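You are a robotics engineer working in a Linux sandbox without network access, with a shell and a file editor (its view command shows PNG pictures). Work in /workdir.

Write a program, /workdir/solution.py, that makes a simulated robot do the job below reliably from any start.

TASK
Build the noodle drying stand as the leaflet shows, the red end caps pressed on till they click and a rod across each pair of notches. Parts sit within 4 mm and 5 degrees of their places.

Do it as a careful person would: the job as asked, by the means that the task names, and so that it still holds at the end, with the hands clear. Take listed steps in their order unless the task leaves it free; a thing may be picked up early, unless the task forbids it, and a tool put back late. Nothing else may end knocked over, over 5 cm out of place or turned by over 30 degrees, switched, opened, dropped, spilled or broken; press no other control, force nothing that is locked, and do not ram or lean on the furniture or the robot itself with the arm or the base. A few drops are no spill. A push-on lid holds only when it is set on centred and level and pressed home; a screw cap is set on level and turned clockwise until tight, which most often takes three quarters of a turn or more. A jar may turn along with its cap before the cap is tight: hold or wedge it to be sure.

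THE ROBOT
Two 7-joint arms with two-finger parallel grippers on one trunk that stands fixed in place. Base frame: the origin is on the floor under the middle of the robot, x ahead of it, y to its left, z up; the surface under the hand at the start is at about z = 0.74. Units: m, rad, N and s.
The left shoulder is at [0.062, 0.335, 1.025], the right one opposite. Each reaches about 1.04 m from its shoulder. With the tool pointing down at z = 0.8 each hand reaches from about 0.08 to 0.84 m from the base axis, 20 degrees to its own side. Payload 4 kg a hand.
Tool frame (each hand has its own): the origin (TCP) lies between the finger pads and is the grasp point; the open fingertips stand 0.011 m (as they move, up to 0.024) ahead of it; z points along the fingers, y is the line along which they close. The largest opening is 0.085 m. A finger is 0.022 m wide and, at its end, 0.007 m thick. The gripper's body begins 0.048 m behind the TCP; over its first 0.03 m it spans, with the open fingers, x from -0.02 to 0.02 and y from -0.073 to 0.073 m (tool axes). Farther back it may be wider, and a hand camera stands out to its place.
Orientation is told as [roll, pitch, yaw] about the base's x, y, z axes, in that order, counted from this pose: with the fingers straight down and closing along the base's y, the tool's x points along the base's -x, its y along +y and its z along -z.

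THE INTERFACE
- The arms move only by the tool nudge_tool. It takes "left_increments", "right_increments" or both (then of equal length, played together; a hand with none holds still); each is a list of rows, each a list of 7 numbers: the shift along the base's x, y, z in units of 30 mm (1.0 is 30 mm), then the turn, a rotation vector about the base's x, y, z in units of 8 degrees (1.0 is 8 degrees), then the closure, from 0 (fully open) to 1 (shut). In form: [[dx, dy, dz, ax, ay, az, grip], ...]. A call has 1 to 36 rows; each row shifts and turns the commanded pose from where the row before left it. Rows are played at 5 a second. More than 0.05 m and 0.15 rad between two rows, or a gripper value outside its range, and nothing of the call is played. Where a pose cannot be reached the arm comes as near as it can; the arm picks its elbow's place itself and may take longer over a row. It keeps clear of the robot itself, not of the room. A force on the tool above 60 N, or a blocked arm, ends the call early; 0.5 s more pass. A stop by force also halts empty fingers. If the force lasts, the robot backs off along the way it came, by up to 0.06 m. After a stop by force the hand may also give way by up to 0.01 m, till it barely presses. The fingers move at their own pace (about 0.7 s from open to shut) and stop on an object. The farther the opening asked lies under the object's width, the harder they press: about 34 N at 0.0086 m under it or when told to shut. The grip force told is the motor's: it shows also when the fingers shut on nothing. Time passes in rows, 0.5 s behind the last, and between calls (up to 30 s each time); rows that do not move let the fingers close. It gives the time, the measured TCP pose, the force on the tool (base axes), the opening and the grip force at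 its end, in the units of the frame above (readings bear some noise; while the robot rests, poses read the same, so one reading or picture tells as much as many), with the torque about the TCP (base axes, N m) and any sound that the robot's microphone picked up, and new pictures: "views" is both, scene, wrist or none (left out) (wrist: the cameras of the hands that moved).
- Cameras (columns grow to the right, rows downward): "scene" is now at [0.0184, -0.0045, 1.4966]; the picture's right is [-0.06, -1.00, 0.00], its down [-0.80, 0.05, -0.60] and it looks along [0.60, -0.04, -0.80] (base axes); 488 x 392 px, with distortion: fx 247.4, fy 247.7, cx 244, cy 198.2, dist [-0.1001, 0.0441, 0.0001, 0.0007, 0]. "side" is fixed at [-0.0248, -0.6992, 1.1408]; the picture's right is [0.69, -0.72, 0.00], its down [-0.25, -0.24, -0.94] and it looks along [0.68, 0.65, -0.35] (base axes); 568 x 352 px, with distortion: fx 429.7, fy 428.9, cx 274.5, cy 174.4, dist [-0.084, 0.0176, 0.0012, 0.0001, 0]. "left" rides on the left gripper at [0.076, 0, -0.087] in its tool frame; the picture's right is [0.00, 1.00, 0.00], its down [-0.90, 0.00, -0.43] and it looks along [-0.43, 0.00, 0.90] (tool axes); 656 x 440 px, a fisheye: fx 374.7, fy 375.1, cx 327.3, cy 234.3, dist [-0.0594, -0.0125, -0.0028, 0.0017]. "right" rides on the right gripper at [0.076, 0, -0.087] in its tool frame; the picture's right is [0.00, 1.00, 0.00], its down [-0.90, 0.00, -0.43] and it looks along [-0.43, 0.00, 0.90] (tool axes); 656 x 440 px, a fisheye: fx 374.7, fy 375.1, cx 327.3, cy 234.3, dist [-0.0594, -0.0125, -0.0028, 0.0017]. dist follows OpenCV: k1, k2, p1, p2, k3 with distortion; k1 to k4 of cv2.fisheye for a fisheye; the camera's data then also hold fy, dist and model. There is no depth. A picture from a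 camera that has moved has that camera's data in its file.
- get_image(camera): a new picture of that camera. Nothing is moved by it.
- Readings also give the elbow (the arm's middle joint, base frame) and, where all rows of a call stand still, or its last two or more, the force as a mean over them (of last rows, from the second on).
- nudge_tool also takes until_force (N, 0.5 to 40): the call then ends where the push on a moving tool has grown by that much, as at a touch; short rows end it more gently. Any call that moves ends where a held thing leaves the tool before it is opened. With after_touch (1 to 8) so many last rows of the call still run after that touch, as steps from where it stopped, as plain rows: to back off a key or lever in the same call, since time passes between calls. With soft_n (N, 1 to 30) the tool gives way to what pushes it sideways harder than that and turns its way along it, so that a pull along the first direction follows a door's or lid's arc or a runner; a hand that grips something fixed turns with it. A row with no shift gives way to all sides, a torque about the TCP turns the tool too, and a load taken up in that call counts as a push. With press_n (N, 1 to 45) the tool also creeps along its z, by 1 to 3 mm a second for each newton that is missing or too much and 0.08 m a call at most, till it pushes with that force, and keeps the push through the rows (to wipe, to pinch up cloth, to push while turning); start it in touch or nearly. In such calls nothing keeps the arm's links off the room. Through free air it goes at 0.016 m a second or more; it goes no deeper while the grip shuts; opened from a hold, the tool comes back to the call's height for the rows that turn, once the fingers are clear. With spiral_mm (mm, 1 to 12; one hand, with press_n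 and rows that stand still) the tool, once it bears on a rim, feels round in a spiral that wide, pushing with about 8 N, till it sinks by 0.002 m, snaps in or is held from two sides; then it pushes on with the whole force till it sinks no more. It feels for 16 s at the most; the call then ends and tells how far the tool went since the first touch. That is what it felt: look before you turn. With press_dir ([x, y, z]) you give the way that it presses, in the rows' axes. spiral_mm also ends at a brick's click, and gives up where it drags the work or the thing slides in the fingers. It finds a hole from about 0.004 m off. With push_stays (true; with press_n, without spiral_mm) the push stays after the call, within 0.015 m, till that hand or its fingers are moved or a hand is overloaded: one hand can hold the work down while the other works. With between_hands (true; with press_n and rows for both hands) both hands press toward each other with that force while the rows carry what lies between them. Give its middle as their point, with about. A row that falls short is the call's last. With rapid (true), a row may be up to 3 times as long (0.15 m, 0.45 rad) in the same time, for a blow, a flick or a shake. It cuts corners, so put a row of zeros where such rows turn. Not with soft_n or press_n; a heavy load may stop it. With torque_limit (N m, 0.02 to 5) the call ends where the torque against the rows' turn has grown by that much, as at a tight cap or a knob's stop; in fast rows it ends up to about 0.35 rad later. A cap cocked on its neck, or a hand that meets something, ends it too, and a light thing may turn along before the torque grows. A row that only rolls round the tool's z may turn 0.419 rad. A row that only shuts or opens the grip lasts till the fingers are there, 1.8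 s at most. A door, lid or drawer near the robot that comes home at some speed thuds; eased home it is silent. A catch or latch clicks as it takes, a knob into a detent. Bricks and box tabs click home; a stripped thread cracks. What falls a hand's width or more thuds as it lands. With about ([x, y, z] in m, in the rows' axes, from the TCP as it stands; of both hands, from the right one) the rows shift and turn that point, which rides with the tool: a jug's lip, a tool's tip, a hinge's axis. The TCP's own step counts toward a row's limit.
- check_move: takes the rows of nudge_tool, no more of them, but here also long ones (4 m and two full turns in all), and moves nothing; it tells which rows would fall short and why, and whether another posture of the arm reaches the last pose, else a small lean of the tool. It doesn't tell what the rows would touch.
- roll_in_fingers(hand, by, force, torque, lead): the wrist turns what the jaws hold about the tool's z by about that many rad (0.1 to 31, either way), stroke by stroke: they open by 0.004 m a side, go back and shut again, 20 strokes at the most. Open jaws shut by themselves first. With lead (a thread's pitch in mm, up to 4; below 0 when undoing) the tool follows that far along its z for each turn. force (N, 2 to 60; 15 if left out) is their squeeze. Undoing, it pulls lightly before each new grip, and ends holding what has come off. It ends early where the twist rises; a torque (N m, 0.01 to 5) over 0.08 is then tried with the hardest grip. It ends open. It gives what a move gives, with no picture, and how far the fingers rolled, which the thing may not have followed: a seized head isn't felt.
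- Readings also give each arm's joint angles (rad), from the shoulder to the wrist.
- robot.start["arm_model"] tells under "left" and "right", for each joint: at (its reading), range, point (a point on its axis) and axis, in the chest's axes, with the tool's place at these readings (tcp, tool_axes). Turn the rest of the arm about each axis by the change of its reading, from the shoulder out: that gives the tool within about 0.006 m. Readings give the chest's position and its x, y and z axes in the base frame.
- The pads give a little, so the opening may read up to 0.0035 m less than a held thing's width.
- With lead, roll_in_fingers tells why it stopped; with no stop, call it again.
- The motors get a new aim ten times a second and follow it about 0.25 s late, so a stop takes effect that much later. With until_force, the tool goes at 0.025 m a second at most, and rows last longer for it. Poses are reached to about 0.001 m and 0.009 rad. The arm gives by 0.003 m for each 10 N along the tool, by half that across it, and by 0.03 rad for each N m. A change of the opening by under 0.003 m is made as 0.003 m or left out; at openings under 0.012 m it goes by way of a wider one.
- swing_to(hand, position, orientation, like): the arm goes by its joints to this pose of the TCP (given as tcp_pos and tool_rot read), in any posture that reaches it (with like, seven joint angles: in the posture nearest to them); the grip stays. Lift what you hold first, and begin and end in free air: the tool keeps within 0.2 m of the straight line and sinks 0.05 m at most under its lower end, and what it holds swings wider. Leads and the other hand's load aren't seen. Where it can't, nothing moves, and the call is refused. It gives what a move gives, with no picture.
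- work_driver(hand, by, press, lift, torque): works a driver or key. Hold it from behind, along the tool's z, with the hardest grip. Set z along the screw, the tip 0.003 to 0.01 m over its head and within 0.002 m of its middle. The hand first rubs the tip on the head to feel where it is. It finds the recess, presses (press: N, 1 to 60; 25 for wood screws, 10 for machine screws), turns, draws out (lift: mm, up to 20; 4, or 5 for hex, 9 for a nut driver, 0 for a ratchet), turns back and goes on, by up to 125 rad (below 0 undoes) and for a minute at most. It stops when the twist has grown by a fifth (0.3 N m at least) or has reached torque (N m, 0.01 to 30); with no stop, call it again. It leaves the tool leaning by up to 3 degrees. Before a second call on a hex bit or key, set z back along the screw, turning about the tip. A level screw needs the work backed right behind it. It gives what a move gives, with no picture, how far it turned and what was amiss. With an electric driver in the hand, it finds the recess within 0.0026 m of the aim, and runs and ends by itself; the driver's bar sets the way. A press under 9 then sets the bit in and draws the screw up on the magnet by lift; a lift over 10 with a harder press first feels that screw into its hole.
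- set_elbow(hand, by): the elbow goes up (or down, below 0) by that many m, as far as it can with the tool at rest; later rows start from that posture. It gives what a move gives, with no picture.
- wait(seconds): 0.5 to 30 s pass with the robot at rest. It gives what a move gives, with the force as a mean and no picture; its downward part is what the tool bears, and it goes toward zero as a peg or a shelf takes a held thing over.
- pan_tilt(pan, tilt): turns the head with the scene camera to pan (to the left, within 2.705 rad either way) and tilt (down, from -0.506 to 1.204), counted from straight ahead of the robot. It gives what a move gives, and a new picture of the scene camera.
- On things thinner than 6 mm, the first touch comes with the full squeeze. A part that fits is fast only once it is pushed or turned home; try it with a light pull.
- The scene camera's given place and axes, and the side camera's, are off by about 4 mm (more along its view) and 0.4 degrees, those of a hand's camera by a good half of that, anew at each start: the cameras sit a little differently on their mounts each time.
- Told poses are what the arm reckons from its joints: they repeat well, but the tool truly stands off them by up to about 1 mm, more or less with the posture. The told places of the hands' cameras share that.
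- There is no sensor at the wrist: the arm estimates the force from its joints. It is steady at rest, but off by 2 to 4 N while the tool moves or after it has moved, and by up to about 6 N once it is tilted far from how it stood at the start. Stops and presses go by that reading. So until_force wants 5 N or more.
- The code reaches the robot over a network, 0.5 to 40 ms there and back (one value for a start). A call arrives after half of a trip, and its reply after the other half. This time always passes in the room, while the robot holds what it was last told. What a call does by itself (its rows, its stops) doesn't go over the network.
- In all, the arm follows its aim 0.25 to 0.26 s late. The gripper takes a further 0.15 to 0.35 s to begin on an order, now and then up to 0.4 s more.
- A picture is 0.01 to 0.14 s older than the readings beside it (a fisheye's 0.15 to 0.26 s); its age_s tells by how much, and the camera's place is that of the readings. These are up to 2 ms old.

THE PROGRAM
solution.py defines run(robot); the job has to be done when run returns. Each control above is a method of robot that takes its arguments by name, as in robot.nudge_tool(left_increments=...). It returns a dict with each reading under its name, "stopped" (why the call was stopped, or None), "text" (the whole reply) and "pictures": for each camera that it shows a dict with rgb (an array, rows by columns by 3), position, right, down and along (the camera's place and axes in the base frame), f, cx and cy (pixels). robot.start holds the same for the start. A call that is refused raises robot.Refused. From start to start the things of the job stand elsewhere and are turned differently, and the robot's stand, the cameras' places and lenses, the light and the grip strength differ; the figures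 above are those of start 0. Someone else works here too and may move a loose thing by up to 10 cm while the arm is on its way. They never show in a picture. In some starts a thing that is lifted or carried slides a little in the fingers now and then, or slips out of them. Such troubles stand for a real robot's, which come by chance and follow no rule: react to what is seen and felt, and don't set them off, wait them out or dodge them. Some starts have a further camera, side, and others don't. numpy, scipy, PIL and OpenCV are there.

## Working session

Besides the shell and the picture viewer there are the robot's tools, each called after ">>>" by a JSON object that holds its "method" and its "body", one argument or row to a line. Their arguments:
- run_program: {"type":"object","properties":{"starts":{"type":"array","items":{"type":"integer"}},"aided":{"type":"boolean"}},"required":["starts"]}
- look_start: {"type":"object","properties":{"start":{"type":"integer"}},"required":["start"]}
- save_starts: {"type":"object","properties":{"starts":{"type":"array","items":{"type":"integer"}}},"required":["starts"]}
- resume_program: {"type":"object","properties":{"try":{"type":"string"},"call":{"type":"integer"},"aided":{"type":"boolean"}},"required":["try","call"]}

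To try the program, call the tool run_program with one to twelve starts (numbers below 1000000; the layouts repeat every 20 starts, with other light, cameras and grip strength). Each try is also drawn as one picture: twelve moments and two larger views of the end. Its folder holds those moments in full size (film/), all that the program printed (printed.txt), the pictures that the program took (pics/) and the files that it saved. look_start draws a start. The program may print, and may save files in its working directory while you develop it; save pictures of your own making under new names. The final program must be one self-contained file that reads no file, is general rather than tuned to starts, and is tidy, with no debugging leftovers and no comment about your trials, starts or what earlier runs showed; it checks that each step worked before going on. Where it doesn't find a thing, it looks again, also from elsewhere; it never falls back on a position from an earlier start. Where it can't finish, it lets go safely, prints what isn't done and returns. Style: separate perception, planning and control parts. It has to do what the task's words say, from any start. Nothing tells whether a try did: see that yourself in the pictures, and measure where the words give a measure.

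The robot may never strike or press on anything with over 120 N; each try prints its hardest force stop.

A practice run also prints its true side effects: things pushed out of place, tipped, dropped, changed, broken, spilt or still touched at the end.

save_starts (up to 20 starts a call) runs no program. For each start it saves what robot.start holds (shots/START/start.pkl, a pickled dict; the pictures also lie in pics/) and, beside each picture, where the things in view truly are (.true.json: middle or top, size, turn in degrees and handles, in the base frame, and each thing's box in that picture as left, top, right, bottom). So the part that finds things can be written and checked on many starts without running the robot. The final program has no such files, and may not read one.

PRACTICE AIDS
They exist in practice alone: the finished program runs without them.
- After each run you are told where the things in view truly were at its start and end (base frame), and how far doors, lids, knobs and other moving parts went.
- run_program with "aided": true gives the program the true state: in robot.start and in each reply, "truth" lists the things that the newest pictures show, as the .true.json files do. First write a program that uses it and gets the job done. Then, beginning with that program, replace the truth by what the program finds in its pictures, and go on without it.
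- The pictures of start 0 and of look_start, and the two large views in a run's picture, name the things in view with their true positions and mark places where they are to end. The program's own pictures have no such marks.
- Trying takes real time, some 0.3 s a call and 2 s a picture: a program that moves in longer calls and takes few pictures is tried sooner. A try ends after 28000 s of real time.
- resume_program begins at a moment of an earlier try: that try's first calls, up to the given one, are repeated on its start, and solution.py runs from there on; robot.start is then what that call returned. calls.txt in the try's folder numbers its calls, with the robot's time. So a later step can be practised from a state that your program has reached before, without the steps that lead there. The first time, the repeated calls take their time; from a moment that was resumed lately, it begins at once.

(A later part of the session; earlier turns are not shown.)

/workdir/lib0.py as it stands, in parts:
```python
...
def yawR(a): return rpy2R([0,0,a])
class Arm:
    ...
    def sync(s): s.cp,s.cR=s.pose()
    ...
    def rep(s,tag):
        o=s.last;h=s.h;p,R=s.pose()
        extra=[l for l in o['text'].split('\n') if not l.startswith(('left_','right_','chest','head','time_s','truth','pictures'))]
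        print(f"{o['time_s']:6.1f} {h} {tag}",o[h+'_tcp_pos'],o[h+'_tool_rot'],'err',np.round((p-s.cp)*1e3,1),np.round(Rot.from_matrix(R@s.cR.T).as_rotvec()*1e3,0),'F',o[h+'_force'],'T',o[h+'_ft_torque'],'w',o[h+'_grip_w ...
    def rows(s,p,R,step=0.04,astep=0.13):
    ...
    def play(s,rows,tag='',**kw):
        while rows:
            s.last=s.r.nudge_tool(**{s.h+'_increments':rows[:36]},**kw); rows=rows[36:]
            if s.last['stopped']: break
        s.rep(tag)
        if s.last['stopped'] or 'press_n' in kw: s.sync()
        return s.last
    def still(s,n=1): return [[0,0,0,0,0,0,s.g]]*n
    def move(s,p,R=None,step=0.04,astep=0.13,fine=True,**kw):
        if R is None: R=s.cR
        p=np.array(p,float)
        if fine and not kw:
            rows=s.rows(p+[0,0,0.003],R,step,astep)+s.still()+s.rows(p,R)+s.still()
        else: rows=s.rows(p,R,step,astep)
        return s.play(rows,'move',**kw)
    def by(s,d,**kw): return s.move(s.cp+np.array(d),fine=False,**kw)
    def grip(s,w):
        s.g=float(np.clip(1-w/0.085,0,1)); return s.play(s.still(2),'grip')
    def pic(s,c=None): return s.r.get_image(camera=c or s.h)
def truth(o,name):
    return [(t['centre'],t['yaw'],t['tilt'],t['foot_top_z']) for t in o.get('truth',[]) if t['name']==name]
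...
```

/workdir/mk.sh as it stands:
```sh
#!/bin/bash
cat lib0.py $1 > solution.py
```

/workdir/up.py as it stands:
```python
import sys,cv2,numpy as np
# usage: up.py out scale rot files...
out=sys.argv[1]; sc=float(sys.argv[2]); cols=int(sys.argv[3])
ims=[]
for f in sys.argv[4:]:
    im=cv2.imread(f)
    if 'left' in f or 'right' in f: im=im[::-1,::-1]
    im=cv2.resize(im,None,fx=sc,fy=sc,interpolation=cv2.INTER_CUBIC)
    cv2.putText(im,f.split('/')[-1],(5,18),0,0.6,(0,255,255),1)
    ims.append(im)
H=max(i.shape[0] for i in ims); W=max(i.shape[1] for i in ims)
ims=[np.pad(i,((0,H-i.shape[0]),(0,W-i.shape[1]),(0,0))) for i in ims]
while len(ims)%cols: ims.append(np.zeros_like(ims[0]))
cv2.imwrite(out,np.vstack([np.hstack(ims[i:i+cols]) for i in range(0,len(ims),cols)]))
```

```bash
cd /workdir; sed -e 's/\["\(right\|left\) joints allow[^]]*\]"//' -e 's/the force on the tool changed by as much as was asked; the commanded pose now lies on the row.s line, as far along as the tool got/TOUCH/g' runs/005_start0/printed.txt | cut -c1-260 | head -48; ls runs/005_start0/pics/*.png | head -20
```

```text
   2.7 left move [0.4501, 0.3501, 1.0795] [0.0, 0.0, 0.0] err [ 0.1  0.1 -0.5] [0. 0. 0.] F [0.2, -0.6, 1.4] T [0.18, 0.26, -0.05] w 0.0851 0.0 None ]
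   4.0 right grip [0.4508, -0.3038, 1.0398] [0.0, 0.0, 0.0] err [-0.1 -0.2  0. ] [0. 0. 0.] F [-0.2, 0.0, -0.4] T [-0.04, 0.0, 0.04] w 0.0452 0.0 None ]
   6.3 right move [0.6579, -0.3873, 0.9602] [0.0, 0.0, 0.0] err [-0.1 -0.3  0.2] [0. 0. 0.] F [0.7, -0.6, -1.5] T [0.15, 0.16, 0.0] w 0.0452 0.1 None ]
   7.8 right move [0.6581, -0.3871, 0.8851] [0.0, 0.0, 0.0] err [ 0.1 -0.1  0.1] [0. 0. 0.] F [-0.5, -1.2, 0.3] T [0.34, -0.06, -0.07] w 0.0452 0.1 None ]
   9.3 right grip [0.6581, -0.387, 0.8852] [0.0, 0.0, 0.0] err [0.1 0.  0.2] [0. 0. 0.] F [-0.5, -1.2, 0.3] T [0.32, -0.06, -0.06] w 0.016 33.7 None ]
  10.4 right move [0.658, -0.3867, 0.8952] [0.0, 0.0, 0.0] err [0.  0.3 0.2] [0. 0. 0.] F [0.2, -0.8, -1.6] T [0.14, 0.1, -0.08] w 0.016 33.7 None ]
  11.5 right move [0.6578, -0.3871, 0.941] [0.0, 0.0, 0.0] err [-0.2 -0.1  1. ] [0. 0. 0.] F [-1.4, 0.4, -1.3] T [0.13, -0.12, -0.12] w 0.016 33.5 None ]
  12.5 right move [0.6582, -0.3097, 0.9404] [-0.002, 0.0, -0.002] err [0.2 0.3 0.4] [-2.  0. -2.] F [0.0, -0.4, -2.0] T [0.11, -0.13, 0.13] w 0.016 33.4 None ]
  14.0 right move [0.643, -0.1203, 0.9397] [-0.002, 0.0, -0.002] err [ 0.2 -0.3 -0.3] [-2.  0. -2.] F [0.8, -0.7, -1.3] T [0.13, 0.17, 0.09] w 0.016 34.1 None ]
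  15.9 right move [0.6432, 0.0312, 0.9199] [0.0, 0.0, 0.0] err [ 0.4 -0.5 -0.1] [0. 0. 0.] F [-0.9, -0.5, 0.5] T [0.08, -0.01, -0.04] w 0.016 33.7 None ]
  17.2 right move [0.6427, 0.0159, 0.9182] [0.0, 0.0, 0.0] err [-0.1 -0.8  0.2] [0. 0. 0.] F [-0.5, -1.1, -1.9] T [0.12, 0.02, 0.07] w 0.016 34.4 None ]
  20.4 right move [0.6434, 0.0166, 0.8901] [0.0, 0.0, 0.0] err [ 0.6 -0.1  8.1] [0. 0. 0.] F [-0.5, -0.5, -1.2] T [0.1, -0.15, 0.15] w 0.016 34.0 stopped in row 13 (right hand): TOUCH , "stopped in row 13 (right hand): TOUCH"]
  37.6 right press [0.6431, 0.0174, 0.8886] [-0.003, -0.009, -0.017] err [-0.3  0.8 -1.5] [ -3.  -9. -17.] F [-1.4, -2.6, 6.5] T [-0.04, 0.01, 0.08] w 0.016 33.7 None , 'the right tool went since the first touch: [-0.0005, 0.0012, -0.0013]']
[([0.643, 0.017, 0.837], -83.0, 0, [0.745, 0.928]), ([0.603, -0.387, 0.831], -90.0, 0, [0.74, 0.923]), ([0.548, -0.387, 0.831], -90.0, 0, [0.74, 0.923]), ([0.493, -0.387, 0.831], -90.0, 0, [0.74, 0.923])] [([0.576, -0.102, 0.755], -93.0, 0, [0.74, 0.77])]
  39.3 right grip [0.643, 0.0176, 0.8886] [-0.005, -0.009, -0.016] err [-0.1  0.2  0. ] [-2.  0.  1.] F [0.0, -1.0, -1.1] T [0.19, -0.02, 0.03] w 0.0405 0.0 None ]
  40.4 right move [0.6429, 0.0176, 0.9647] [0.004, 0.002, -0.002] err [-0.2  0.2 -5.3] [ 7. 11. 15.] F [-0.4, -0.9, -2.0] T [0.26, 0.0, 0.07] w 0.0405 0.2 None ]
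[([0.643, 0.017, 0.836], -83.0, 0, [0.745, 0.928]), ([0.603, -0.387, 0.831], -90.0, 0, [0.74, 0.923]), ([0.548, -0.387, 0.831], -90.0, 0, [0.74, 0.923]), ([0.493, -0.387, 0.831], -90.0, 0, [0.74, 0.923])]
  41.7 right grip [0.6428, 0.0177, 0.9646] [0.004, 0.002, -0.002] err [-0.3  0.3 -5.4] [ 7. 11. 15.] F [-0.3, -0.6, -1.2] T [0.18, 0.0, 0.05] w 0.0456 0.1 None ]
  45.0 right move [0.6036, -0.387, 0.9545] [0.0, 0.0, 0.0] err [ 0.6  0.  -5.5] [ 3.  9. 17.] F [-1.2, -0.3, -0.9] T [0.06, -0.07, 0.18] w 0.0456 0.2 None ]
  46.5 right move [0.6032, -0.387, 0.8795] [0.0, 0.002, -0.002] err [ 0.2  0.  -5.5] [ 3. 11. 15.] F [0.0, -0.4, -1.0] T [0.23, 0.03, 0.1] w 0.0456 0.1 None ]
  48.0 right grip [0.6032, -0.387, 0.8795] [0.0, 0.002, -0.002] err [ 0.2  0.  -5.5] [ 3. 11. 15.] F [0.0, -0.3, -1.0] T [0.25, 0.04, 0.09] w 0.016 33.7 None ]
  49.2 right move [0.6032, -0.387, 0.8896] [0.0, 0.0, 0.0] err [ 0.2  0.  -5.4] [ 3.  9. 17.] F [-1.6, -0.4, -0.9] T [0.19, -0.18, -0.09] w 0.016 33.8 None ]
  50.4 right move [0.6038, -0.3861, 0.9351] [0.0, 0.0, 0.0] err [ 0.8  0.9 -4.9] [ 3.  9. 17.] F [-1.0, -0.1, -0.3] T [0.24, -0.11, -0.13] w 0.016 33.7 None ]
  51.3 right move [0.6039, -0.3097, 0.9342] [-0.003, 0.001, -0.002] err [ 0.9  0.3 -5.8] [ 0. 10. 15.] F [0.5, -0.8, -3.4] T [0.11, 0.08, 0.01] w 0.016 33.2 None ]
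  53.0 right move [0.5232, -0.1196, 0.9346] [-0.003, 0.0, -0.002] err [ 0.1  0.4 -5.4] [ 0.  9. 15.] F [-1.5, -1.3, -2.3] T [0.14, -0.29, 0.18] w 0.016 33.9 None ]
  54.9 right move [0.5237, 0.0392, 0.9148] [0.0, 0.002, 0.0] err [ 0.6  0.5 -5.2] [ 3. 11. 17.] F [-0.8, -0.1, -0.6] T [-0.05, -0.06, 0.11] w 0.016 33.8 None ]
  56.2 right move [0.5237, 0.0239, 0.9125] [0.0, 0.002, -0.002] err [ 0.6  0.2 -5.5] [ 3. 11. 15.] F [-0.8, -1.1, -1.8] T [0.23, 0.04, -0.04] w 0.016 33.6 None ]
  59.4 right move [0.5238, 0.0241, 0.8846] [-0.002, 0.0, 0.0] err [0.7 0.4 2.6] [ 1.  9. 17.] F [-0.6, -1.0, -1.2] T [0.09, 0.11, 0.06] w 0.016 34.2 stopped in row 13 (right hand): TOUCH , "stopped in row 13 (right hand): TOUCH"]
  76.5 right press [0.5237, 0.0253, 0.8835] [-0.004, -0.005, -0.007] err [-0.1  1.2 -1.1] [-2. -5. -7.] F [0.0, -0.2, 6.7] T [-0.18, 0.01, -0.13] w 0.0156 33.9 None , 'the right tool went since the first touch: [-0.0002, 0.0012, -0.0012]']
[([0.644, 0.017, 0.836], -84.0, 0, [0.745, 0.928]), ([0.523, 0.025, 0.837], -83.0, 1, [0.745, 0.928]), ([0.548, -0.387, 0.831], -90.0, 0, [0.74, 0.923]), ([0.493, -0.387, 0.831], -90.0, 0, [0.74, 0.923])] [([0.576, -0.101, 0.755], -94.0, 0, [0.74, 0.77])]
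  78.5 right grip [0.5235, 0.0254, 0.8835] [-0.005, -0.005, -0.007] err [-0.2  0.1  0. ] [-1.  0. -0.] F [-0.3, 0.8, -1.3] T [-0.03, -0.01, -0.16] w 0.0405 0.1 None ]
  79.7 right move [0.5227, 0.025, 0.9654] [0.002, -0.002, 0.0] err [-1.  -0.3 -4.6] [6. 3. 7.] F [-1.2, -0.2, -1.1] T [0.23, -0.18, 0.19] w 0.0405 0.1 None ]
[([0.644, 0.017, 0.836], -84.0, 0, [0.745, 0.928]), ([0.524, 0.025, 0.837], -83.0, 0, [0.745, 0.928]), ([0.548, -0.387, 0.831], -90.0, 0, [0.74, 0.923]), ([0.493, -0.387, 0.831], -90.0, 0, [0.74, 0.923])]
  81.0 right grip [0.5227, 0.0251, 0.9649] [0.002, -0.002, 0.0] err [-1.  -0.2 -5.1] [6. 3. 7.] F [-1.0, 0.2, -0.5] T [0.14, -0.12, 0.12] w 0.0456 0.0 None ]
  84.3 right move [0.5472, -0.3874, 0.9547] [0.004, -0.002, 0.0] err [-0.8 -0.4 -5.3] [8. 3. 7.] F [-0.4, -0.1, -0.8] T [0.02, 0.15, 0.22] w 0.0456 0.0 None ]
  85.8 right move [0.5473, -0.3875, 0.8796] [0.004, -0.002, 0.0] err [-0.7 -0.5 -5.4] [8. 3. 7.] F [-0.7, -0.2, -1.1] T [0.05, 0.06, 0.11] w 0.0456 0.1 None ]
  87.3 right grip [0.5473, -0.3875, 0.8796] [0.004, -0.002, 0.0] err [-0.7 -0.5 -5.4] [8. 3. 7.] F [-0.7, -0.3, -1.1] T [0.05, 0.05, 0.11] w 0.016 34.0 None ]
  88.5 right move [0.5473, -0.3874, 0.8899] [0.002, -0.002, 0.0] err [-0.7 -0.4 -5.1] [6. 3. 7.] F [-0.3, -0.2, -0.8] T [0.01, -0.01, -0.27] w 0.016 33.3 None ]
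  89.6 right move [0.5469, -0.3875, 0.9349] [0.004, -0.002, 0.0] err [-1.1 -0.5 -5.1] [8. 3. 7.] F [-0.5, -0.4, -1.2] T [0.06, -0.08, -0.18] w 0.016 34.2 None ]
  90.5 right move [0.5473, -0.3104, 0.935] [0.002, -0.002, -0.002] err [-0.7 -0.4 -5. ] [6. 3. 5.] F [0.2, -0.8, -1.3] T [0.09, 0.05, 0.09] w 0.016 33.3 None ]
  92.4 right move [0.6278, -0.2121, 0.9144] [0.004, -0.002, 0.0] err [-0.7 -0.2 -5.6] [8. 3. 7.] F [0.0, -0.7, -1.3] T [0.16, 0.2, 0.09] w 0.016 33.8 None ]
  93.7 right move [0.6273, -0.2274, 0.9122] [0.002, -0.002, 0.0] err [-1.2 -0.5 -5.8] [6. 3. 7.] F [-0.2, -0.2, -1.2] T [0.12, 0.01, 0.19] w 0.016 34.4 None ]
  96.8 right move [0.6279, -0.2274, 0.8846] [0.004, -0.002, 0.0] err [-0.6 -0.5  2.6] [8. 3. 7.] F [-0.6, 0.4, 0.3] T [0.04, -0.16, 0.01] w 0.016 33.9 stopped in row 13 (right hand): TOUCH , "stopped in row 13 (right hand): TOUCH"]
 113.9 right press [0.6279, -0.2263, 0.8835] [-0.004, -0.004, -0.012] err [ 0.   1.1 -1.1] [ -8.  -2. -12.] F [-1.3, -2.1, 7.3] T [0.12, -0.15, -0.05] w 0.016 33.9 None , 'the right tool went since the first touch: [0.0, 0.0007, -0.0012]']
[([0.644, 0.017, 0.836], -84.0, 0, [0.745, 0.928]), ([0.524, 0.025, 0.836], -83.0, 0, [0.745, 0.928]), ([0.629, -0.226, 0.837], -84.0, 0, [0.745, 0.928]), ([0.493, -0.387, 0.831], -90.0, 0, [0.74, 0.923])] [([0.576, -0.101, 0.755], -94.0, 0, [0.74, 0.77])]
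 115.9 right grip [0.6278, -0.2265, 0.8835] [-0.002, -0.004, -0.012] err [-0.1 -0.2  0. ] [ 2. -0.  0.] F [-1.0, -1.2, -1.6] T [0.22, -0.12, -0.04] w 0.0405 0.0 None ]
 117.0 right move [0.6269, -0.2259, 0.9644] [0.0, 0.002, -0.002] err [-1.   0.4 -5.6] [ 4.  6. 10.] F [-0.3, -0.2, -2.1] T [0.15, 0.06, 0.0] w 0.0405 0.1 None ]
[([0.644, 0.017, 0.836], -84.0, 0, [0.745, 0.928]), ([0.524, 0.025, 0.836], -83.0, 0, [0.745, 0.928]), ([0.628, -0.227, 0.836], -84.0, 0, [0.745, 0.928]), ([0.493, -0.387, 0.831], -90.0, 0, [0.74, 0.923])]
runs/005_start0/pics/000_left.png
runs/005_start0/pics/000_right.png
runs/005_start0/pics/000_scene.png
runs/005_start0/pics/000_side.png
runs/005_start0/pics/005_right.png
runs/005_start0/pics/007_right.png
runs/005_start0/pics/009_right.png
runs/005_start0/pics/013_right.png
runs/005_start0/pics/014_side.png
runs/005_start0/pics/018_right.png
runs/005_start0/pics/021_right.png
runs/005_start0/pics/023_right.png
runs/005_start0/pics/026_side.png
runs/005_start0/pics/029_right.png
runs/005_start0/pics/035_right.png
runs/005_start0/pics/039_right.png
runs/005_start0/pics/043_right.png
runs/005_start0/pics/046_right.png
runs/005_start0/pics/048_right.png
runs/005_start0/pics/051_side.png
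```

```bash
cd /workdir; P=runs/005_start0/pics; python3 up.py tmp/a.png 1.0 3 $P/005_right.png $P/007_right.png $P/009_right.png $P/013_right.png $P/018_right.png $P/021_right.png $P/023_right.png $P/029_right.png $(ls $P/*side.png | tail -1)
```

```text
(no output)
```

View /workdir/tmp/a.png

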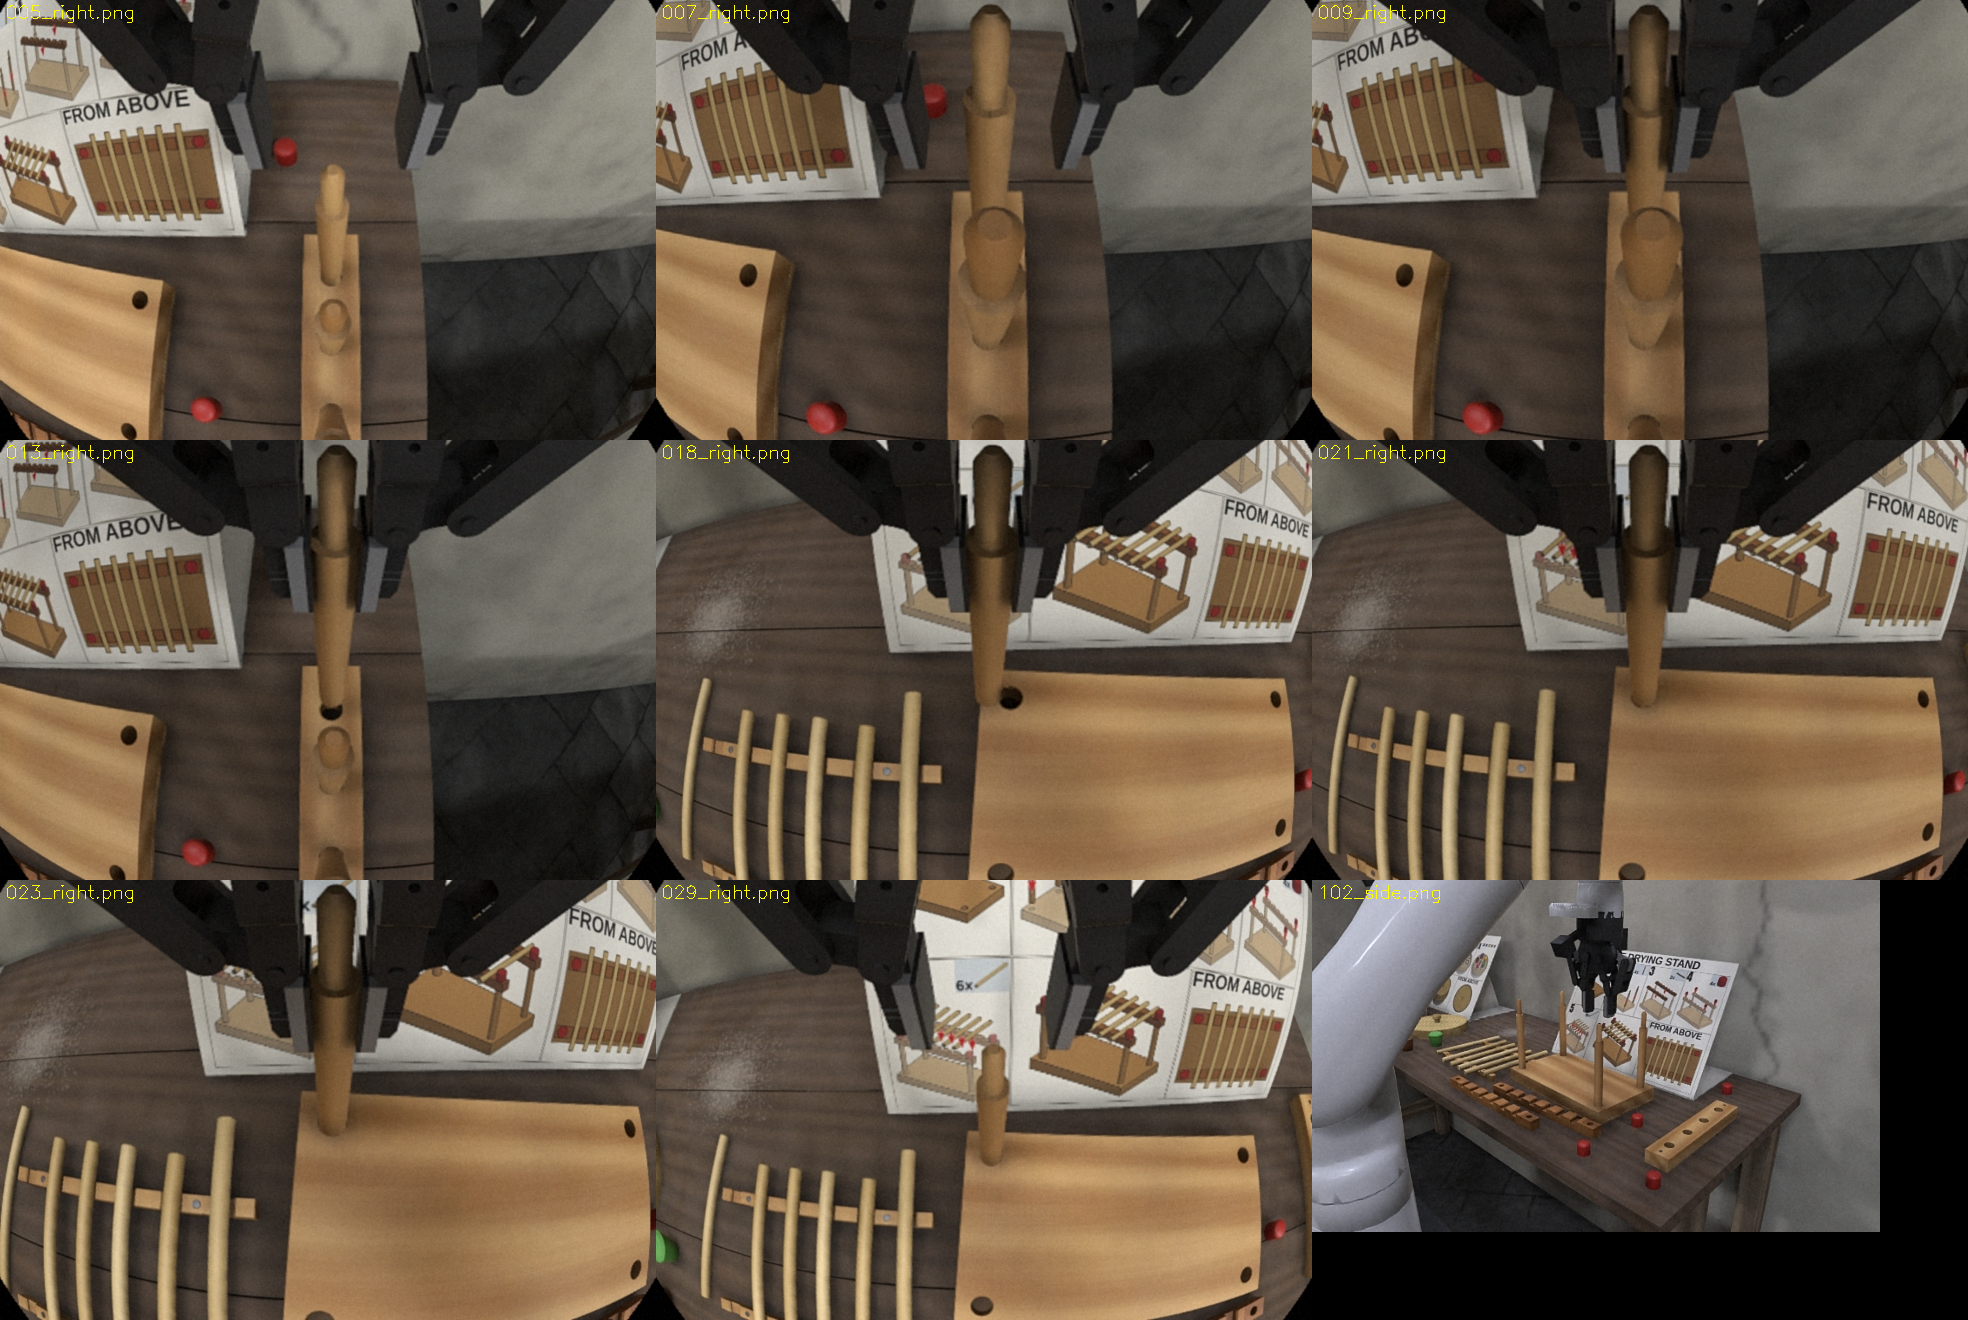

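```bash
cd /workdir; python3 - <<'E'
s=open('lib0.py').read()
s=s.replace("'truth','pictures'))]","'truth','pictures','right joints allow','left joints allow','stopped in'))]").replace("o['stopped'],extra)","(o['stopped'] or '')[:70],extra or '')")
s=s.replace("""    def by(s,d,**kw)""","""    def up(s,z):
        s.move([s.cp[0],s.cp[1],z]); s.sync()
    def by(s,d,**kw)""")
open('lib0.py','w').write(s)
E
cat > exp4.py <<'E'
def run(robot):
    L=Arm(robot,'left');a=Arm(robot,'right',0.5)
    a.up(0.99)
    for (c,y),(p1,p2) in zip((((0.455,-0.122),-87),((0.403,-0.025),-90)),(((0.644,0.017),(0.629,-0.227)),((0.524,0.024),(0.509,-0.219)))):
        a.grip(0.036)
        R=yawR(np.radians(y))
        a.move([c[0],c[1],0.99],R)
        a.move([c[0],c[1],0.85],R); a.pic()
        a.move([c[0],c[1],0.767],R); a.pic(); a.pic('side')
        a.grip(0); a.pic()
        a.move([c[0],c[1],0.97],R); o=a.pic('side'); print(truth(o,'notched rail'))
        m=(np.array(p1)+p2)/2; d=np.array(p2)-p1; R=yawR(np.arctan2(d[1],d[0]))
        a.move([m[0],m[1],0.97],R)
        a.move([m[0],m[1],0.958],R); a.pic(); a.pic('side'); a.pic('scene')
        a.by([0,0,-0.045],step=0.003,until_force=8)
        a.play(a.still(2),'still'); o=a.pic('side'); print(truth(o,'notched rail'),truth(o,'post'))
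        a.grip(0.036)
        a.up(0.99); a.pic();o=a.pic('side'); print(truth(o,'notched rail'),truth(o,'post'))
    for c,p in zip(((0.543,-0.286),(0.409,-0.278)),((0.629,-0.227),(0.509,-0.219))):
        R=yawR(0)
        a.grip(0.04)
        a.move([c[0],c[1],0.99],R)
        a.move([c[0],c[1],0.77],R); a.pic()
        a.grip(0); a.pic()
        a.move([c[0],c[1],0.99],R)
        a.move([p[0],p[1],0.962],R); a.pic()
        for i in range(9):
            a.by([0,0,-0.0025 if i else -0.012],step=0.003); 
        o=a.pic('side'); print(truth(o,'red end cap')); a.pic()
        a.play(a.still(10),'press',press_n=30)
        o=a.pic('side'); print(truth(o,'red end cap')); a.pic()
        a.grip(0.04)
        a.up(0.99); a.pic();o=a.pic('side'); print(truth(o,'red end cap'),truth(o,'post'))
E
./mk.sh exp4.py; tail -3 runs/005_start0/calls.txt
```

```text
85 152.9 s nudge_tool
86 152.9 s get_image
87 152.9 s get_image
```

>>> {"method": "resume_program", "body": {
  "try": "runs/005_start0",
  "call": 85,
  "aided": true
}}

```text
start 0: the program ran to its end; ended at 248 s after 101 calls; force stops 0; side effects: none; picture: runs/006_start0/film.png
truly, at the start (base frame, m): wooden base middle [0.576, -0.102, 0.755], turned -93.0 degrees; post middle [0.658, -0.387, 0.831], turned -90.0 degrees; post middle [0.603, -0.387, 0.831], turned -90.0 degrees; post middle [0.548, -0.387, 0.831], turned -90.0 degrees; post middle [0.493, -0.387, 0.831], turned -90.0 degrees; notched rail middle [0.455, -0.122, 0.75], turned -87.0 degrees; notched rail middle [0.403, -0.025, 0.75], turned -90.0 degrees; noodle rod middle [0.555, 0.085, 0.758], turned -90.0 degrees; noodle rod middle [0.529, 0.119, 0.758], turned -91.0 degrees; noodle rod middle [0.533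, 0.156, 0.758], turned -90.0 degrees; noodle rod middle [0.533, 0.19, 0.758], turned -90.0 degrees; noodle rod middle [0.533, 0.228, 0.758], turned -90.0 degrees; noodle rod middle [0.562, 0.31, 0.746], turned -95.0 degrees; red end cap middle [0.784, -0.343, 0.751], turned -34.0 degrees; red end cap middle [0.543, -0.286, 0.751], turned 85.0 degrees; red end cap middle [0.409, -0.278, 0.751], turned -101.0 degrees
truly, at the end (base frame, m): wooden base middle [0.577, -0.101, 0.755], turned -94.0 degrees; post middle [0.644, 0.017, 0.836], turned -84.0 degrees; post middle [0.524, 0.024, 0.836], turned -83.0 degrees; post middle [0.629, -0.226, 0.836], turned -87.0 degrees; post middle [0.51, -0.219, 0.836], turned -84.0 degrees; notched rail middle [0.637, -0.105, 0.905], turned -93.0 degrees; notched rail middle [0.517, -0.097, 0.905], turned -94.0 degrees; noodle rod middle [0.555, 0.085, 0.758], turned -90.0 degrees; noodle rod middle [0.529, 0.119, 0.758], turned -91.0 degrees; noodle rod middle [0.533, 0.156, 0.758], turned -90.0 degrees; noodle rod middle [0.533, 0.19, 0.758], turned -90.0 degrees; noodle rod middle [0.533, 0.228, 0.758], turned -90.0 degrees; noodle rod middle [0.562, 0.31, 0.746], turned -95.0 degrees; red end cap middle [0.784, -0.343, 0.751], turned -34.0 degrees; red end cap middle [0.629, -0.226, 0.926], turned 77.0 degrees; red end cap middle [0.509, -0.219, 0.926], turned -104.0 degrees
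err [ 0.  -0.1  0. ] [ 0.  2. -2.] F [0.3, -1.0, -1.0] T [0.2, 0.11, 0.01] w 0.0217 33.8  
 237.7 right move [0.5094, -0.219, 0.9476] [0.0, 0.0, -0.002] err [0.4 0.  0.1] [ 0.  0. -2.] F [-0.5, -1.8, -1.3] T [0.31, -0.06, 0.08] w 0.0217 33.2  
 238.4 right move [0.5094, -0.2188, 0.9463] [0.0, 0.0, -0.002] err [0.4 0.2 1.3] [ 0.  0. -2.] F [-0.2, -0.9, 0.5] T [0.12, 0.0, 0.06] w 0.0217 33.6  
 239.1 right move [0.5101, -0.2186, 0.9461] [0.0, -0.002, -0.002] err [1.1 0.4 3.6] [-0. -2. -2.] F [-0.2, -0.8, 6.0] T [0.12, 0.02, 0.12] w 0.0217 34.1  
 239.8 right move [0.5103, -0.2181, 0.9459] [0.0, -0.003, -0.002] err [1.3 0.9 5.9] [-0. -3. -2.] F [0.1, -0.9, 10.5] T [0.04, 0.03, 0.13] w 0.0217 33.8  
 240.5 right move [0.5103, -0.2177, 0.9454] [0.0, -0.007, -0.002] err [1.3 1.3 7.9] [-0. -7. -2.] F [0.1, -0.6, 14.2] T [0.01, 0.03, 0.13] w 0.0217 33.5  
 241.2 right move [0.5109, -0.2179, 0.9442] [0.0, -0.007, 0.0] err [1.9 1.1 9.2] [ 0. -7.  0.] F [0.2, -0.3, 15.6] T [-0.02, -0.03, 0.11] w 0.0217 34.4  ['heard: snap']
 241.9 right move [0.5104, -0.2179, 0.9421] [-0.002, -0.009, 0.0] err [1.4 1.1 9.6] [-2. -9. -0.] F [0.1, -0.3, 16.7] T [0.05, 0.01, 0.14] w 0.0217 33.7  
 242.6 right move [0.5107, -0.2177, 0.9399] [-0.002, -0.01, 0.002] err [1.7 1.3 9.9] [ -2. -10.   2.] F [-0.7, -0.3, 19.3] T [-0.06, -0.06, 0.11] w 0.0217 33.6  
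[([0.784, -0.343, 0.751], -34.0, 0, [0.74, 0.762]), ([0.629, -0.227, 0.926], 77.0, 0, [0.915, 0.937]), ([0.51, -0.218, 0.926], -104.0, 0, [0.915, 0.937])]
 245.1 right press [0.5121, -0.2168, 0.9384] [-0.002, -0.01, 0.002] err [3.1 2.2 8.4] [ -2. -10.   2.] F [-1.6, -2.8, 31.2] T [0.12, 0.2, 0.13] w 0.0217 34.1  
[([0.784, -0.343, 0.751], -34.0, 0, [0.74, 0.762]), ([0.629, -0.226, 0.926], 77.0, 0, [0.915, 0.937]), ([0.511, -0.217, 0.926], -104.0, 1, [0.915, 0.937])]
 247.0 right grip [0.5126, -0.217, 0.9381] [-0.002, -0.01, 0.003] err [ 0.5 -0.2 -0.3] [-0. -0.  1.] F [-0.6, -0.7, -0.9] T [0.04, -0.13, 0.07] w 0.0405 0.1  
 248.5 right move [0.5099, -0.2187, 0.9738] [-0.002, -0.002, 0.004] err [ -2.2  -1.9 -16.2] [-0.  8.  2.] F [-0.2, 0.7, -1.0] T [-0.09, 0.14, 0.1] w 0.0405 0.0  
[([0.784, -0.343, 0.751], -34.0, 0, [0.74, 0.762]), ([0.629, -0.226, 0.926], 77.0, 0, [0.915, 0.937]), ([0.509, -0.219, 0.926], -104.0, 0, [0.915, 0.937])] [([0.644, 0.017, 0.836], -84.0, 0, [0.745, 0.928]), ([0.524, 0.024, 0.836], -83.0, 0, [0.745, 0.928]), ([0.629, -0.226, 0.836], -87.0, 0, [0.745, 0.928]), ([0.51, -0.219, 0.836], -84.0, 0, [0.745, 0.928])]
```

```bash
cd /workdir; cut -c1-330 runs/006_start0/printed.txt | head -52; ls runs/006_start0/pics/*.png | xargs -n1 basename | tr '\n' ' '
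```

```text
 154.2 right move [0.5075, -0.2182, 0.9892] [0.002, 0.0, -0.002] err [-0.4  0.5 -0.8] [-0. -0.  2.] F [-0.4, -0.2, -0.7] T [0.14, -0.01, 0.04] w 0.0435 0.1  
 155.5 right grip [0.5075, -0.2183, 0.9892] [0.002, 0.0, -0.002] err [ 0.  -0.1  0. ] [0. 0. 0.] F [-0.4, -0.3, -0.7] T [0.15, -0.01, 0.04] w 0.0365 0.1  
 159.0 right move [0.455, -0.1227, 0.9897] [0.0, -0.002, -1.518] err [ 0.  -0.7 -0.3] [-2. -0.  0.] F [-0.6, 0.7, -2.1] T [-0.1, 0.02, 0.02] w 0.0365 0.0  
 160.9 right move [0.4549, -0.1228, 0.8498] [0.0, -0.004, -1.518] err [-0.1 -0.8 -0.2] [-4. -0.  0.] F [0.8, -0.9, -1.5] T [0.14, 0.1, 0.19] w 0.0365 0.0  
 162.5 right move [0.4552, -0.1222, 0.7664] [0.002, -0.004, -1.518] err [ 0.2 -0.2 -0.6] [-4. -2.  0.] F [-0.9, -0.7, -1.5] T [0.19, -0.11, 0.0] w 0.0365 0.2  
 163.8 right grip [0.4553, -0.1222, 0.7665] [0.0, -0.004, -1.518] err [ 0.3 -0.2 -0.5] [-4. -0.  0.] F [-0.8, -0.8, -1.3] T [0.19, -0.13, -0.01] w 0.022 33.9  
 166.1 right move [0.4544, -0.1219, 0.9697] [-0.004, 0.0, -1.518] err [-0.6  0.1 -0.3] [-0.  4.  0.] F [0.0, -0.5, -1.7] T [0.13, 0.1, 0.13] w 0.022 33.8  
[([0.455, -0.122, 0.953], -87.0, 0, [0.943, 0.963]), ([0.403, -0.025, 0.75], -90.0, 0, [0.74, 0.76])]
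 168.2 right move [0.6366, -0.1056, 0.9699] [-0.005, 0.002, -1.627] err [ 0.1 -0.6 -0.1] [2. 5. 5.] F [-0.8, 0.1, -0.8] T [-0.06, 0.04, 0.01] w 0.022 33.8  
 169.5 right move [0.6364, -0.1055, 0.9573] [-0.005, 0.002, -1.627] err [-0.1 -0.5 -0.7] [2. 5. 5.] F [-0.5, -1.6, -1.7] T [0.38, 0.04, 0.08] w 0.022 33.9  
 173.4 right move [0.6369, -0.1052, 0.9214] [0.0, -0.002, -1.63] err [ 0.4 -0.2  8.4] [-2.  0.  2.] F [-0.6, 0.4, -1.6] T [-0.1, -0.1, 0.07] w 0.022 34.1 stopped in row 16 (right hand): the force on the tool changed by as mu 
 174.3 right still [0.6369, -0.1051, 0.9214] [0.0, -0.002, -1.63] err [0.  0.1 0. ] [0. 0. 0.] F [-0.6, 0.3, -1.6] T [-0.08, -0.11, 0.08] w 0.022 34.3  
[([0.637, -0.105, 0.905], -93.0, 0, [0.895, 0.915]), ([0.403, -0.025, 0.75], -90.0, 0, [0.74, 0.76])] [([0.644, 0.017, 0.836], -84.0, 0, [0.745, 0.928]), ([0.524, 0.024, 0.836], -83.0, 0, [0.745, 0.928]), ([0.629, -0.227, 0.836], -84.0, 0, [0.745, 0.928]), ([0.509, -0.219, 0.836], -82.0, 0, [0.745, 0.928])]
 175.6 right grip [0.6369, -0.1051, 0.9214] [0.0, -0.002, -1.63] err [0.  0.1 0. ] [0. 0. 0.] F [-0.5, 0.3, -1.9] T [-0.07, -0.11, 0.08] w 0.0365 0.0  
 177.1 right move [0.6365, -0.1053, 0.9894] [0.0, -0.002, -1.63] err [-0.4 -0.1 -0.6] [0. 0. 0.] F [1.1, 0.1, -1.7] T [0.02, 0.24, 0.1] w 0.0365 0.0  
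[([0.637, -0.105, 0.905], -93.0, 0, [0.895, 0.915]), ([0.403, -0.025, 0.75], -90.0, 0, [0.74, 0.76])] [([0.644, 0.017, 0.836], -84.0, 0, [0.745, 0.928]), ([0.524, 0.024, 0.836], -83.0, 0, [0.745, 0.928]), ([0.629, -0.227, 0.836], -84.0, 0, [0.745, 0.928]), ([0.509, -0.219, 0.836], -82.0, 0, [0.745, 0.928])]
 178.0 right grip [0.6365, -0.1053, 0.9894] [0.0, -0.002, -1.63] err [0. 0. 0.] [0. 0. 0.] F [1.1, 0.1, -1.7] T [0.01, 0.25, 0.1] w 0.0365 0.0  
 180.5 right move [0.4026, -0.0245, 0.9903] [-0.005, 0.002, -1.571] err [-0.4  0.5  0.3] [ 2.  5. -0.] F [-0.2, 0.6, -1.7] T [-0.05, 0.04, 0.12] w 0.0365 0.1  
 182.4 right move [0.4027, -0.0248, 0.8495] [-0.005, 0.002, -1.571] err [-0.3  0.2 -0.5] [ 2.  5. -0.] F [-2.4, 0.5, -1.5] T [-0.16, -0.29, 0.1] w 0.0365 0.2  
 184.0 right move [0.4028, -0.0248, 0.7666] [-0.005, 0.002, -1.571] err [-0.2  0.2 -0.4] [ 2.  5. -0.] F [-0.7, 0.1, -0.7] T [0.22, -0.1, 0.1] w 0.0365 0.0  
 185.3 right grip [0.4028, -0.0248, 0.7667] [-0.005, 0.002, -1.571] err [-0.2  0.2 -0.3] [ 2.  5. -0.] F [-0.8, 0.0, -0.4] T [0.24, -0.11, 0.09] w 0.022 33.4  
 187.6 right move [0.4031, -0.025, 0.9696] [-0.002, 0.004, -1.572] err [ 0.1  0.  -0.4] [ 4.  2. -1.] F [-1.2, -1.0, -3.3] T [0.25, -0.03, -0.01] w 0.022 33.7  
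[([0.637, -0.105, 0.905], -93.0, 0, [0.895, 0.915]), ([0.403, -0.025, 0.953], -90.0, 0, [0.942, 0.963])]
 189.5 right move [0.5164, -0.0974, 0.9699] [-0.002, 0.003, -1.634] err [-0.1  0.1 -0.1] [ 3.  2. -2.] F [-0.7, -0.1, -1.4] T [-0.05, -0.02, 0.1] w 0.022 33.8  
 190.8 right move [0.5161, -0.0971, 0.9581] [-0.002, 0.003, -1.634] err [-0.4  0.4  0.1] [ 3.  2. -2.] F [0.5, 0.0, -2.5] T [-0.01, 0.08, 0.16] w 0.022 34.0  
 194.6 right move [0.5171, -0.0976, 0.9218] [-0.002, 0.002, -1.634] err [ 0.6 -0.1  8.8] [ 2.  2. -2.] F [0.2, 0.3, 0.1] T [0.07, 0.11, -0.03] w 0.022 33.7 stopped in row 16 (right hand): the force on the tool changed by as mu 
 195.5 right still [0.5161, -0.0973, 0.9218] [-0.002, 0.002, -1.634] err [-1.   0.3  0. ] [0. 0. 0.] F [0.4, 0.4, -0.8] T [0.0, 0.1, -0.04] w 0.022 33.7  
[([0.637, -0.105, 0.905], -93.0, 0, [0.895, 0.915]), ([0.516, -0.097, 0.905], -93.0, 0, [0.895, 0.915])] [([0.644, 0.017, 0.836], -84.0, 0, [0.745, 0.928]), ([0.524, 0.024, 0.837], -83.0, 0, [0.745, 0.928]), ([0.629, -0.227, 0.836], -84.0, 0, [0.745, 0.928]), ([0.509, -0.219, 0.837], -82.0, 0, [0.745, 0.928])]
 196.8 right grip [0.5161, -0.0973, 0.9218] [-0.002, 0.002, -1.634] err [-1.   0.3  0. ] [0. 0. 0.] F [0.3, 0.3, -1.0] T [0.05, 0.12, -0.05] w 0.0365 0.1  
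 198.3 right move [0.5167, -0.097, 0.9901] [-0.002, 0.002, -1.634] err [-0.4  0.6  0.1] [0. 0. 0.] F [-1.1, 0.8, -2.0] T [-0.2, -0.06, 0.13] w 0.0365 0.2  
[([0.637, -0.105, 0.905], -93.0, 0, [0.895, 0.915]), ([0.516, -0.097, 0.905], -94.0, 0, [0.895, 0.915])] [([0.644, 0.017, 0.836], -84.0, 0, [0.745, 0.928]), ([0.524, 0.024, 0.836], -83.0, 0, [0.745, 0.928]), ([0.629, -0.227, 0.836], -84.0, 0, [0.745, 0.928]), ([0.509, -0.219, 0.836], -82.0, 0, [0.745, 0.928])]
 199.7 right grip [0.5167, -0.097, 0.9901] [-0.002, 0.002, -1.634] err [0. 0. 0.] [0. 0. 0.] F [-1.0, 0.8, -2.0] T [-0.2, -0.06, 0.12] w 0.0405 0.0  
 203.4 right move [0.5421, -0.286, 0.9899] [0.002, 0.005, 0.0] err [-0.9  0.  -0.1] [ 2.  5. -0.] F [0.0, 0.9, -0.7] T [-0.11, -0.12, 0.15] w 0.0405 0.1  
 205.8 right move [0.5423, -0.2855, 0.7692] [0.0, 0.0, -0.002] err [-0.7  0.5 -0.8] [ 0.  0. -2.] F [-1.6, -0.3, -1.5] T [0.13, -0.13, 0.1] w 0.0405 0.1  
 207.1 right grip [0.5423, -0.2855, 0.7693] [0.0, 0.0, -0.002] err [-0.7  0.5 -0.7] [ 0.  0. -2.] F [-1.6, -0.3, -1.5] T [0.12, -0.14, 0.1] w 0.022 33.7  
 209.4 right move [0.5424, -0.2862, 0.99] [0.0, 0.0, -0.002] err [-0.6 -0.2  0. ] [ 0.  0. -2.] F [0.2, 0.2, -0.6] T [0.06, 0.07, 0.12] w 0.022 33.8  
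 211.1 right move [0.6292, -0.2265, 0.9618] [0.0, 0.0, -0.002] err [ 0.2  0.5 -0.2] [ 0.  0. -2.] F [-0.3, -1.2, -2.0] T [0.15, 0.13, 0.06] w 0.022 33.6  
 212.6 right move [0.6291, -0.2268, 0.9492] [0.0, 0.002, -0.002] err [ 0.1  0.2 -0.8] [ 0.  2. -2.] F [0.6, -0.2, -1.5] T [0.11, 0.23, 0.17] w 0.022 33.9  
 213.3 right move [0.6288, -0.2269, 0.9473] [0.0, 0.002, -0.002] err [-0.2  0.1 -0.2] [ 0.  2. -2.] F [-0.1, -0.5, -1.7] T [0.07, 0.09, 0.02] w 0.0217 34.0  
 214.0 right move [0.6287, -0.2264, 0.9459] [0.0, 0.0, -0.002] err [-0.3  0.6  0.9] [ 0.  0. -2.] F [0.0, -0.7, -0.2] T [0.17, 0.14, 0.09] w 0.0217 33.5  
 214.7 right move [0.6288, -0.2263, 0.9458] [0.0, -0.001, -0.002] err [-0.2  0.7  3.3] [-0. -1. -2.] F [0.0, -0.8, 3.2] T [0.17, 0.12, 0.06] w 0.0217 33.5  
 215.4 right move [0.6286, -0.2256, 0.9454] [0.0, -0.005, -0.002] err [-0.4  1.4  5.4] [-0. -5. -2.] F [-0.3, -1.4, 7.6] T [0.24, 0.12, -0.05] w 0.0217 33.8  
 216.1 right move [0.6292, -0.226, 0.9452] [0.001, -0.007, -0.002] err [0.2 1.  7.7] [ 1. -7. -2.] F [0.1, -1.0, 10.3] T [0.12, 0.13, -0.03] w 0.0217 33.7  
 216.8 right move [0.63, -0.2258, 0.9443] [0.0, -0.009, -0.002] err [1.  1.2 9.3] [-0. -9. -2.] F [0.1, -1.1, 13.7] T [0.13, 0.11, -0.02] w 0.0217 34.5  ['heard: snap']
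 217.5 right move [0.6304, -0.2254, 0.9434] [0.0, -0.012, -0.002] err [ 1.4  1.6 10.9] [ -0. -12.  -2.] F [0.9, -0.1, 14.6] T [0.01, 0.29, -0.01] w 0.0217 33.5  
 218.2 right move [0.6301, -0.2252, 0.9417] [0.0, -0.012, -0.002] err [ 1.1  1.8 11.7] [ -0. -12.  -2.] F [-0.5, -0.5, 15.4] T [-0.04, -0.01, 0.09] w 0.0217 34.2  
[([0.784, -0.343, 0.751], -34.0, 0, [0.74, 0.762]), ([0.63, -0.225, 0.926], 78.0, 1, [0.915, 0.937]), ([0.409, -0.278, 0.751], -101.0, 0, [0.74, 0.762])]
 220.7 right press [0.6303, -0.2252, 0.9384] [0.002, -0.016, -0.004] err [1.3 1.8 8.4] [  2. -16.  -4.] F [-1.4, -1.0, 29.6] T [-0.12, 0.2, -0.01] w 0.0217 33.8  
[([0.784, -0.343, 0.751], -34.0, 0, [0.74, 0.762]), ([0.631, -0.225, 0.926], 76.0, 1, [0.915, 0.937]), ([0.409, -0.278, 0.751], -101.0, 0, [0.74, 0.762])]
 222.9 right grip [0.6307, -0.2254, 0.9388] [0.0, -0.014, -0.002] err [ 0.4 -0.2  0.4] [-2.  2.  2.] F [-0.3, 0.5, -2.7] T [-0.11, -0.04, 0.05] w 0.0405 0.0  
 224.4 right move [0.628, -0.2264, 0.9677] [0.002, 0.003, -0.001] err [ -2.3  -1.2 -22.3] [ 0. 19.  3.] F [0.2, 0.2, -2.1] T [-0.09, 0.15, 0.07] w 0.0405 0.0  
[([0.784, -0.343, 0.751], -34.0, 0, [0.74, 0.762]), ([0.629, -0.226, 0.926], 77.0, 0, [0.915, 0.937]), ([0.409, -0.278, 0.751], -101.0, 0, [0.74, 0.762])] [([0.644, 0.017, 0.836], -84.0, 0, [0.745, 0.928]), ([0.524, 0.024, 0.836], -83.0, 0, [0.745, 0.928]), ([0.629, -0.227, 0.836], -87.0, 0, [0.745, 0.928]), ([0.509, -0.219, 0.8
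107_right.png 109_right.png 110_side.png 112_right.png 114_side.png 118_right.png 119_side.png 120_scene.png 123_side.png 126_right.png 127_side.png 132_right.png 134_right.png 135_side.png 137_right.png 139_side.png 143_right.png 144_side.png 145_scene.png 148_side.png 151_right.png 152_side.png 157_right.png 159_right.png 162_right.png 173_side.png 174_right.png 176_side.png 177_right.png 180_right.png 181_side.png 186_right.png 188_right.png 191_right.png 202_side.png 203_right.png 205_side.png 206_right.png 209_right.png 210_side.png 
```

```bash
cd /workdir; P=runs/006_start0/pics; python3 up.py tmp/a.png 1.0 3 $P/107_right.png $P/109_right.png $P/112_right.png $P/118_right.png $P/126_right.png $P/159_right.png $P/162_right.png $P/177_right.png $P/180_right.png $P/110_side.png $P/119_side.png $P/210_side.png
```

```text
(no output)
```

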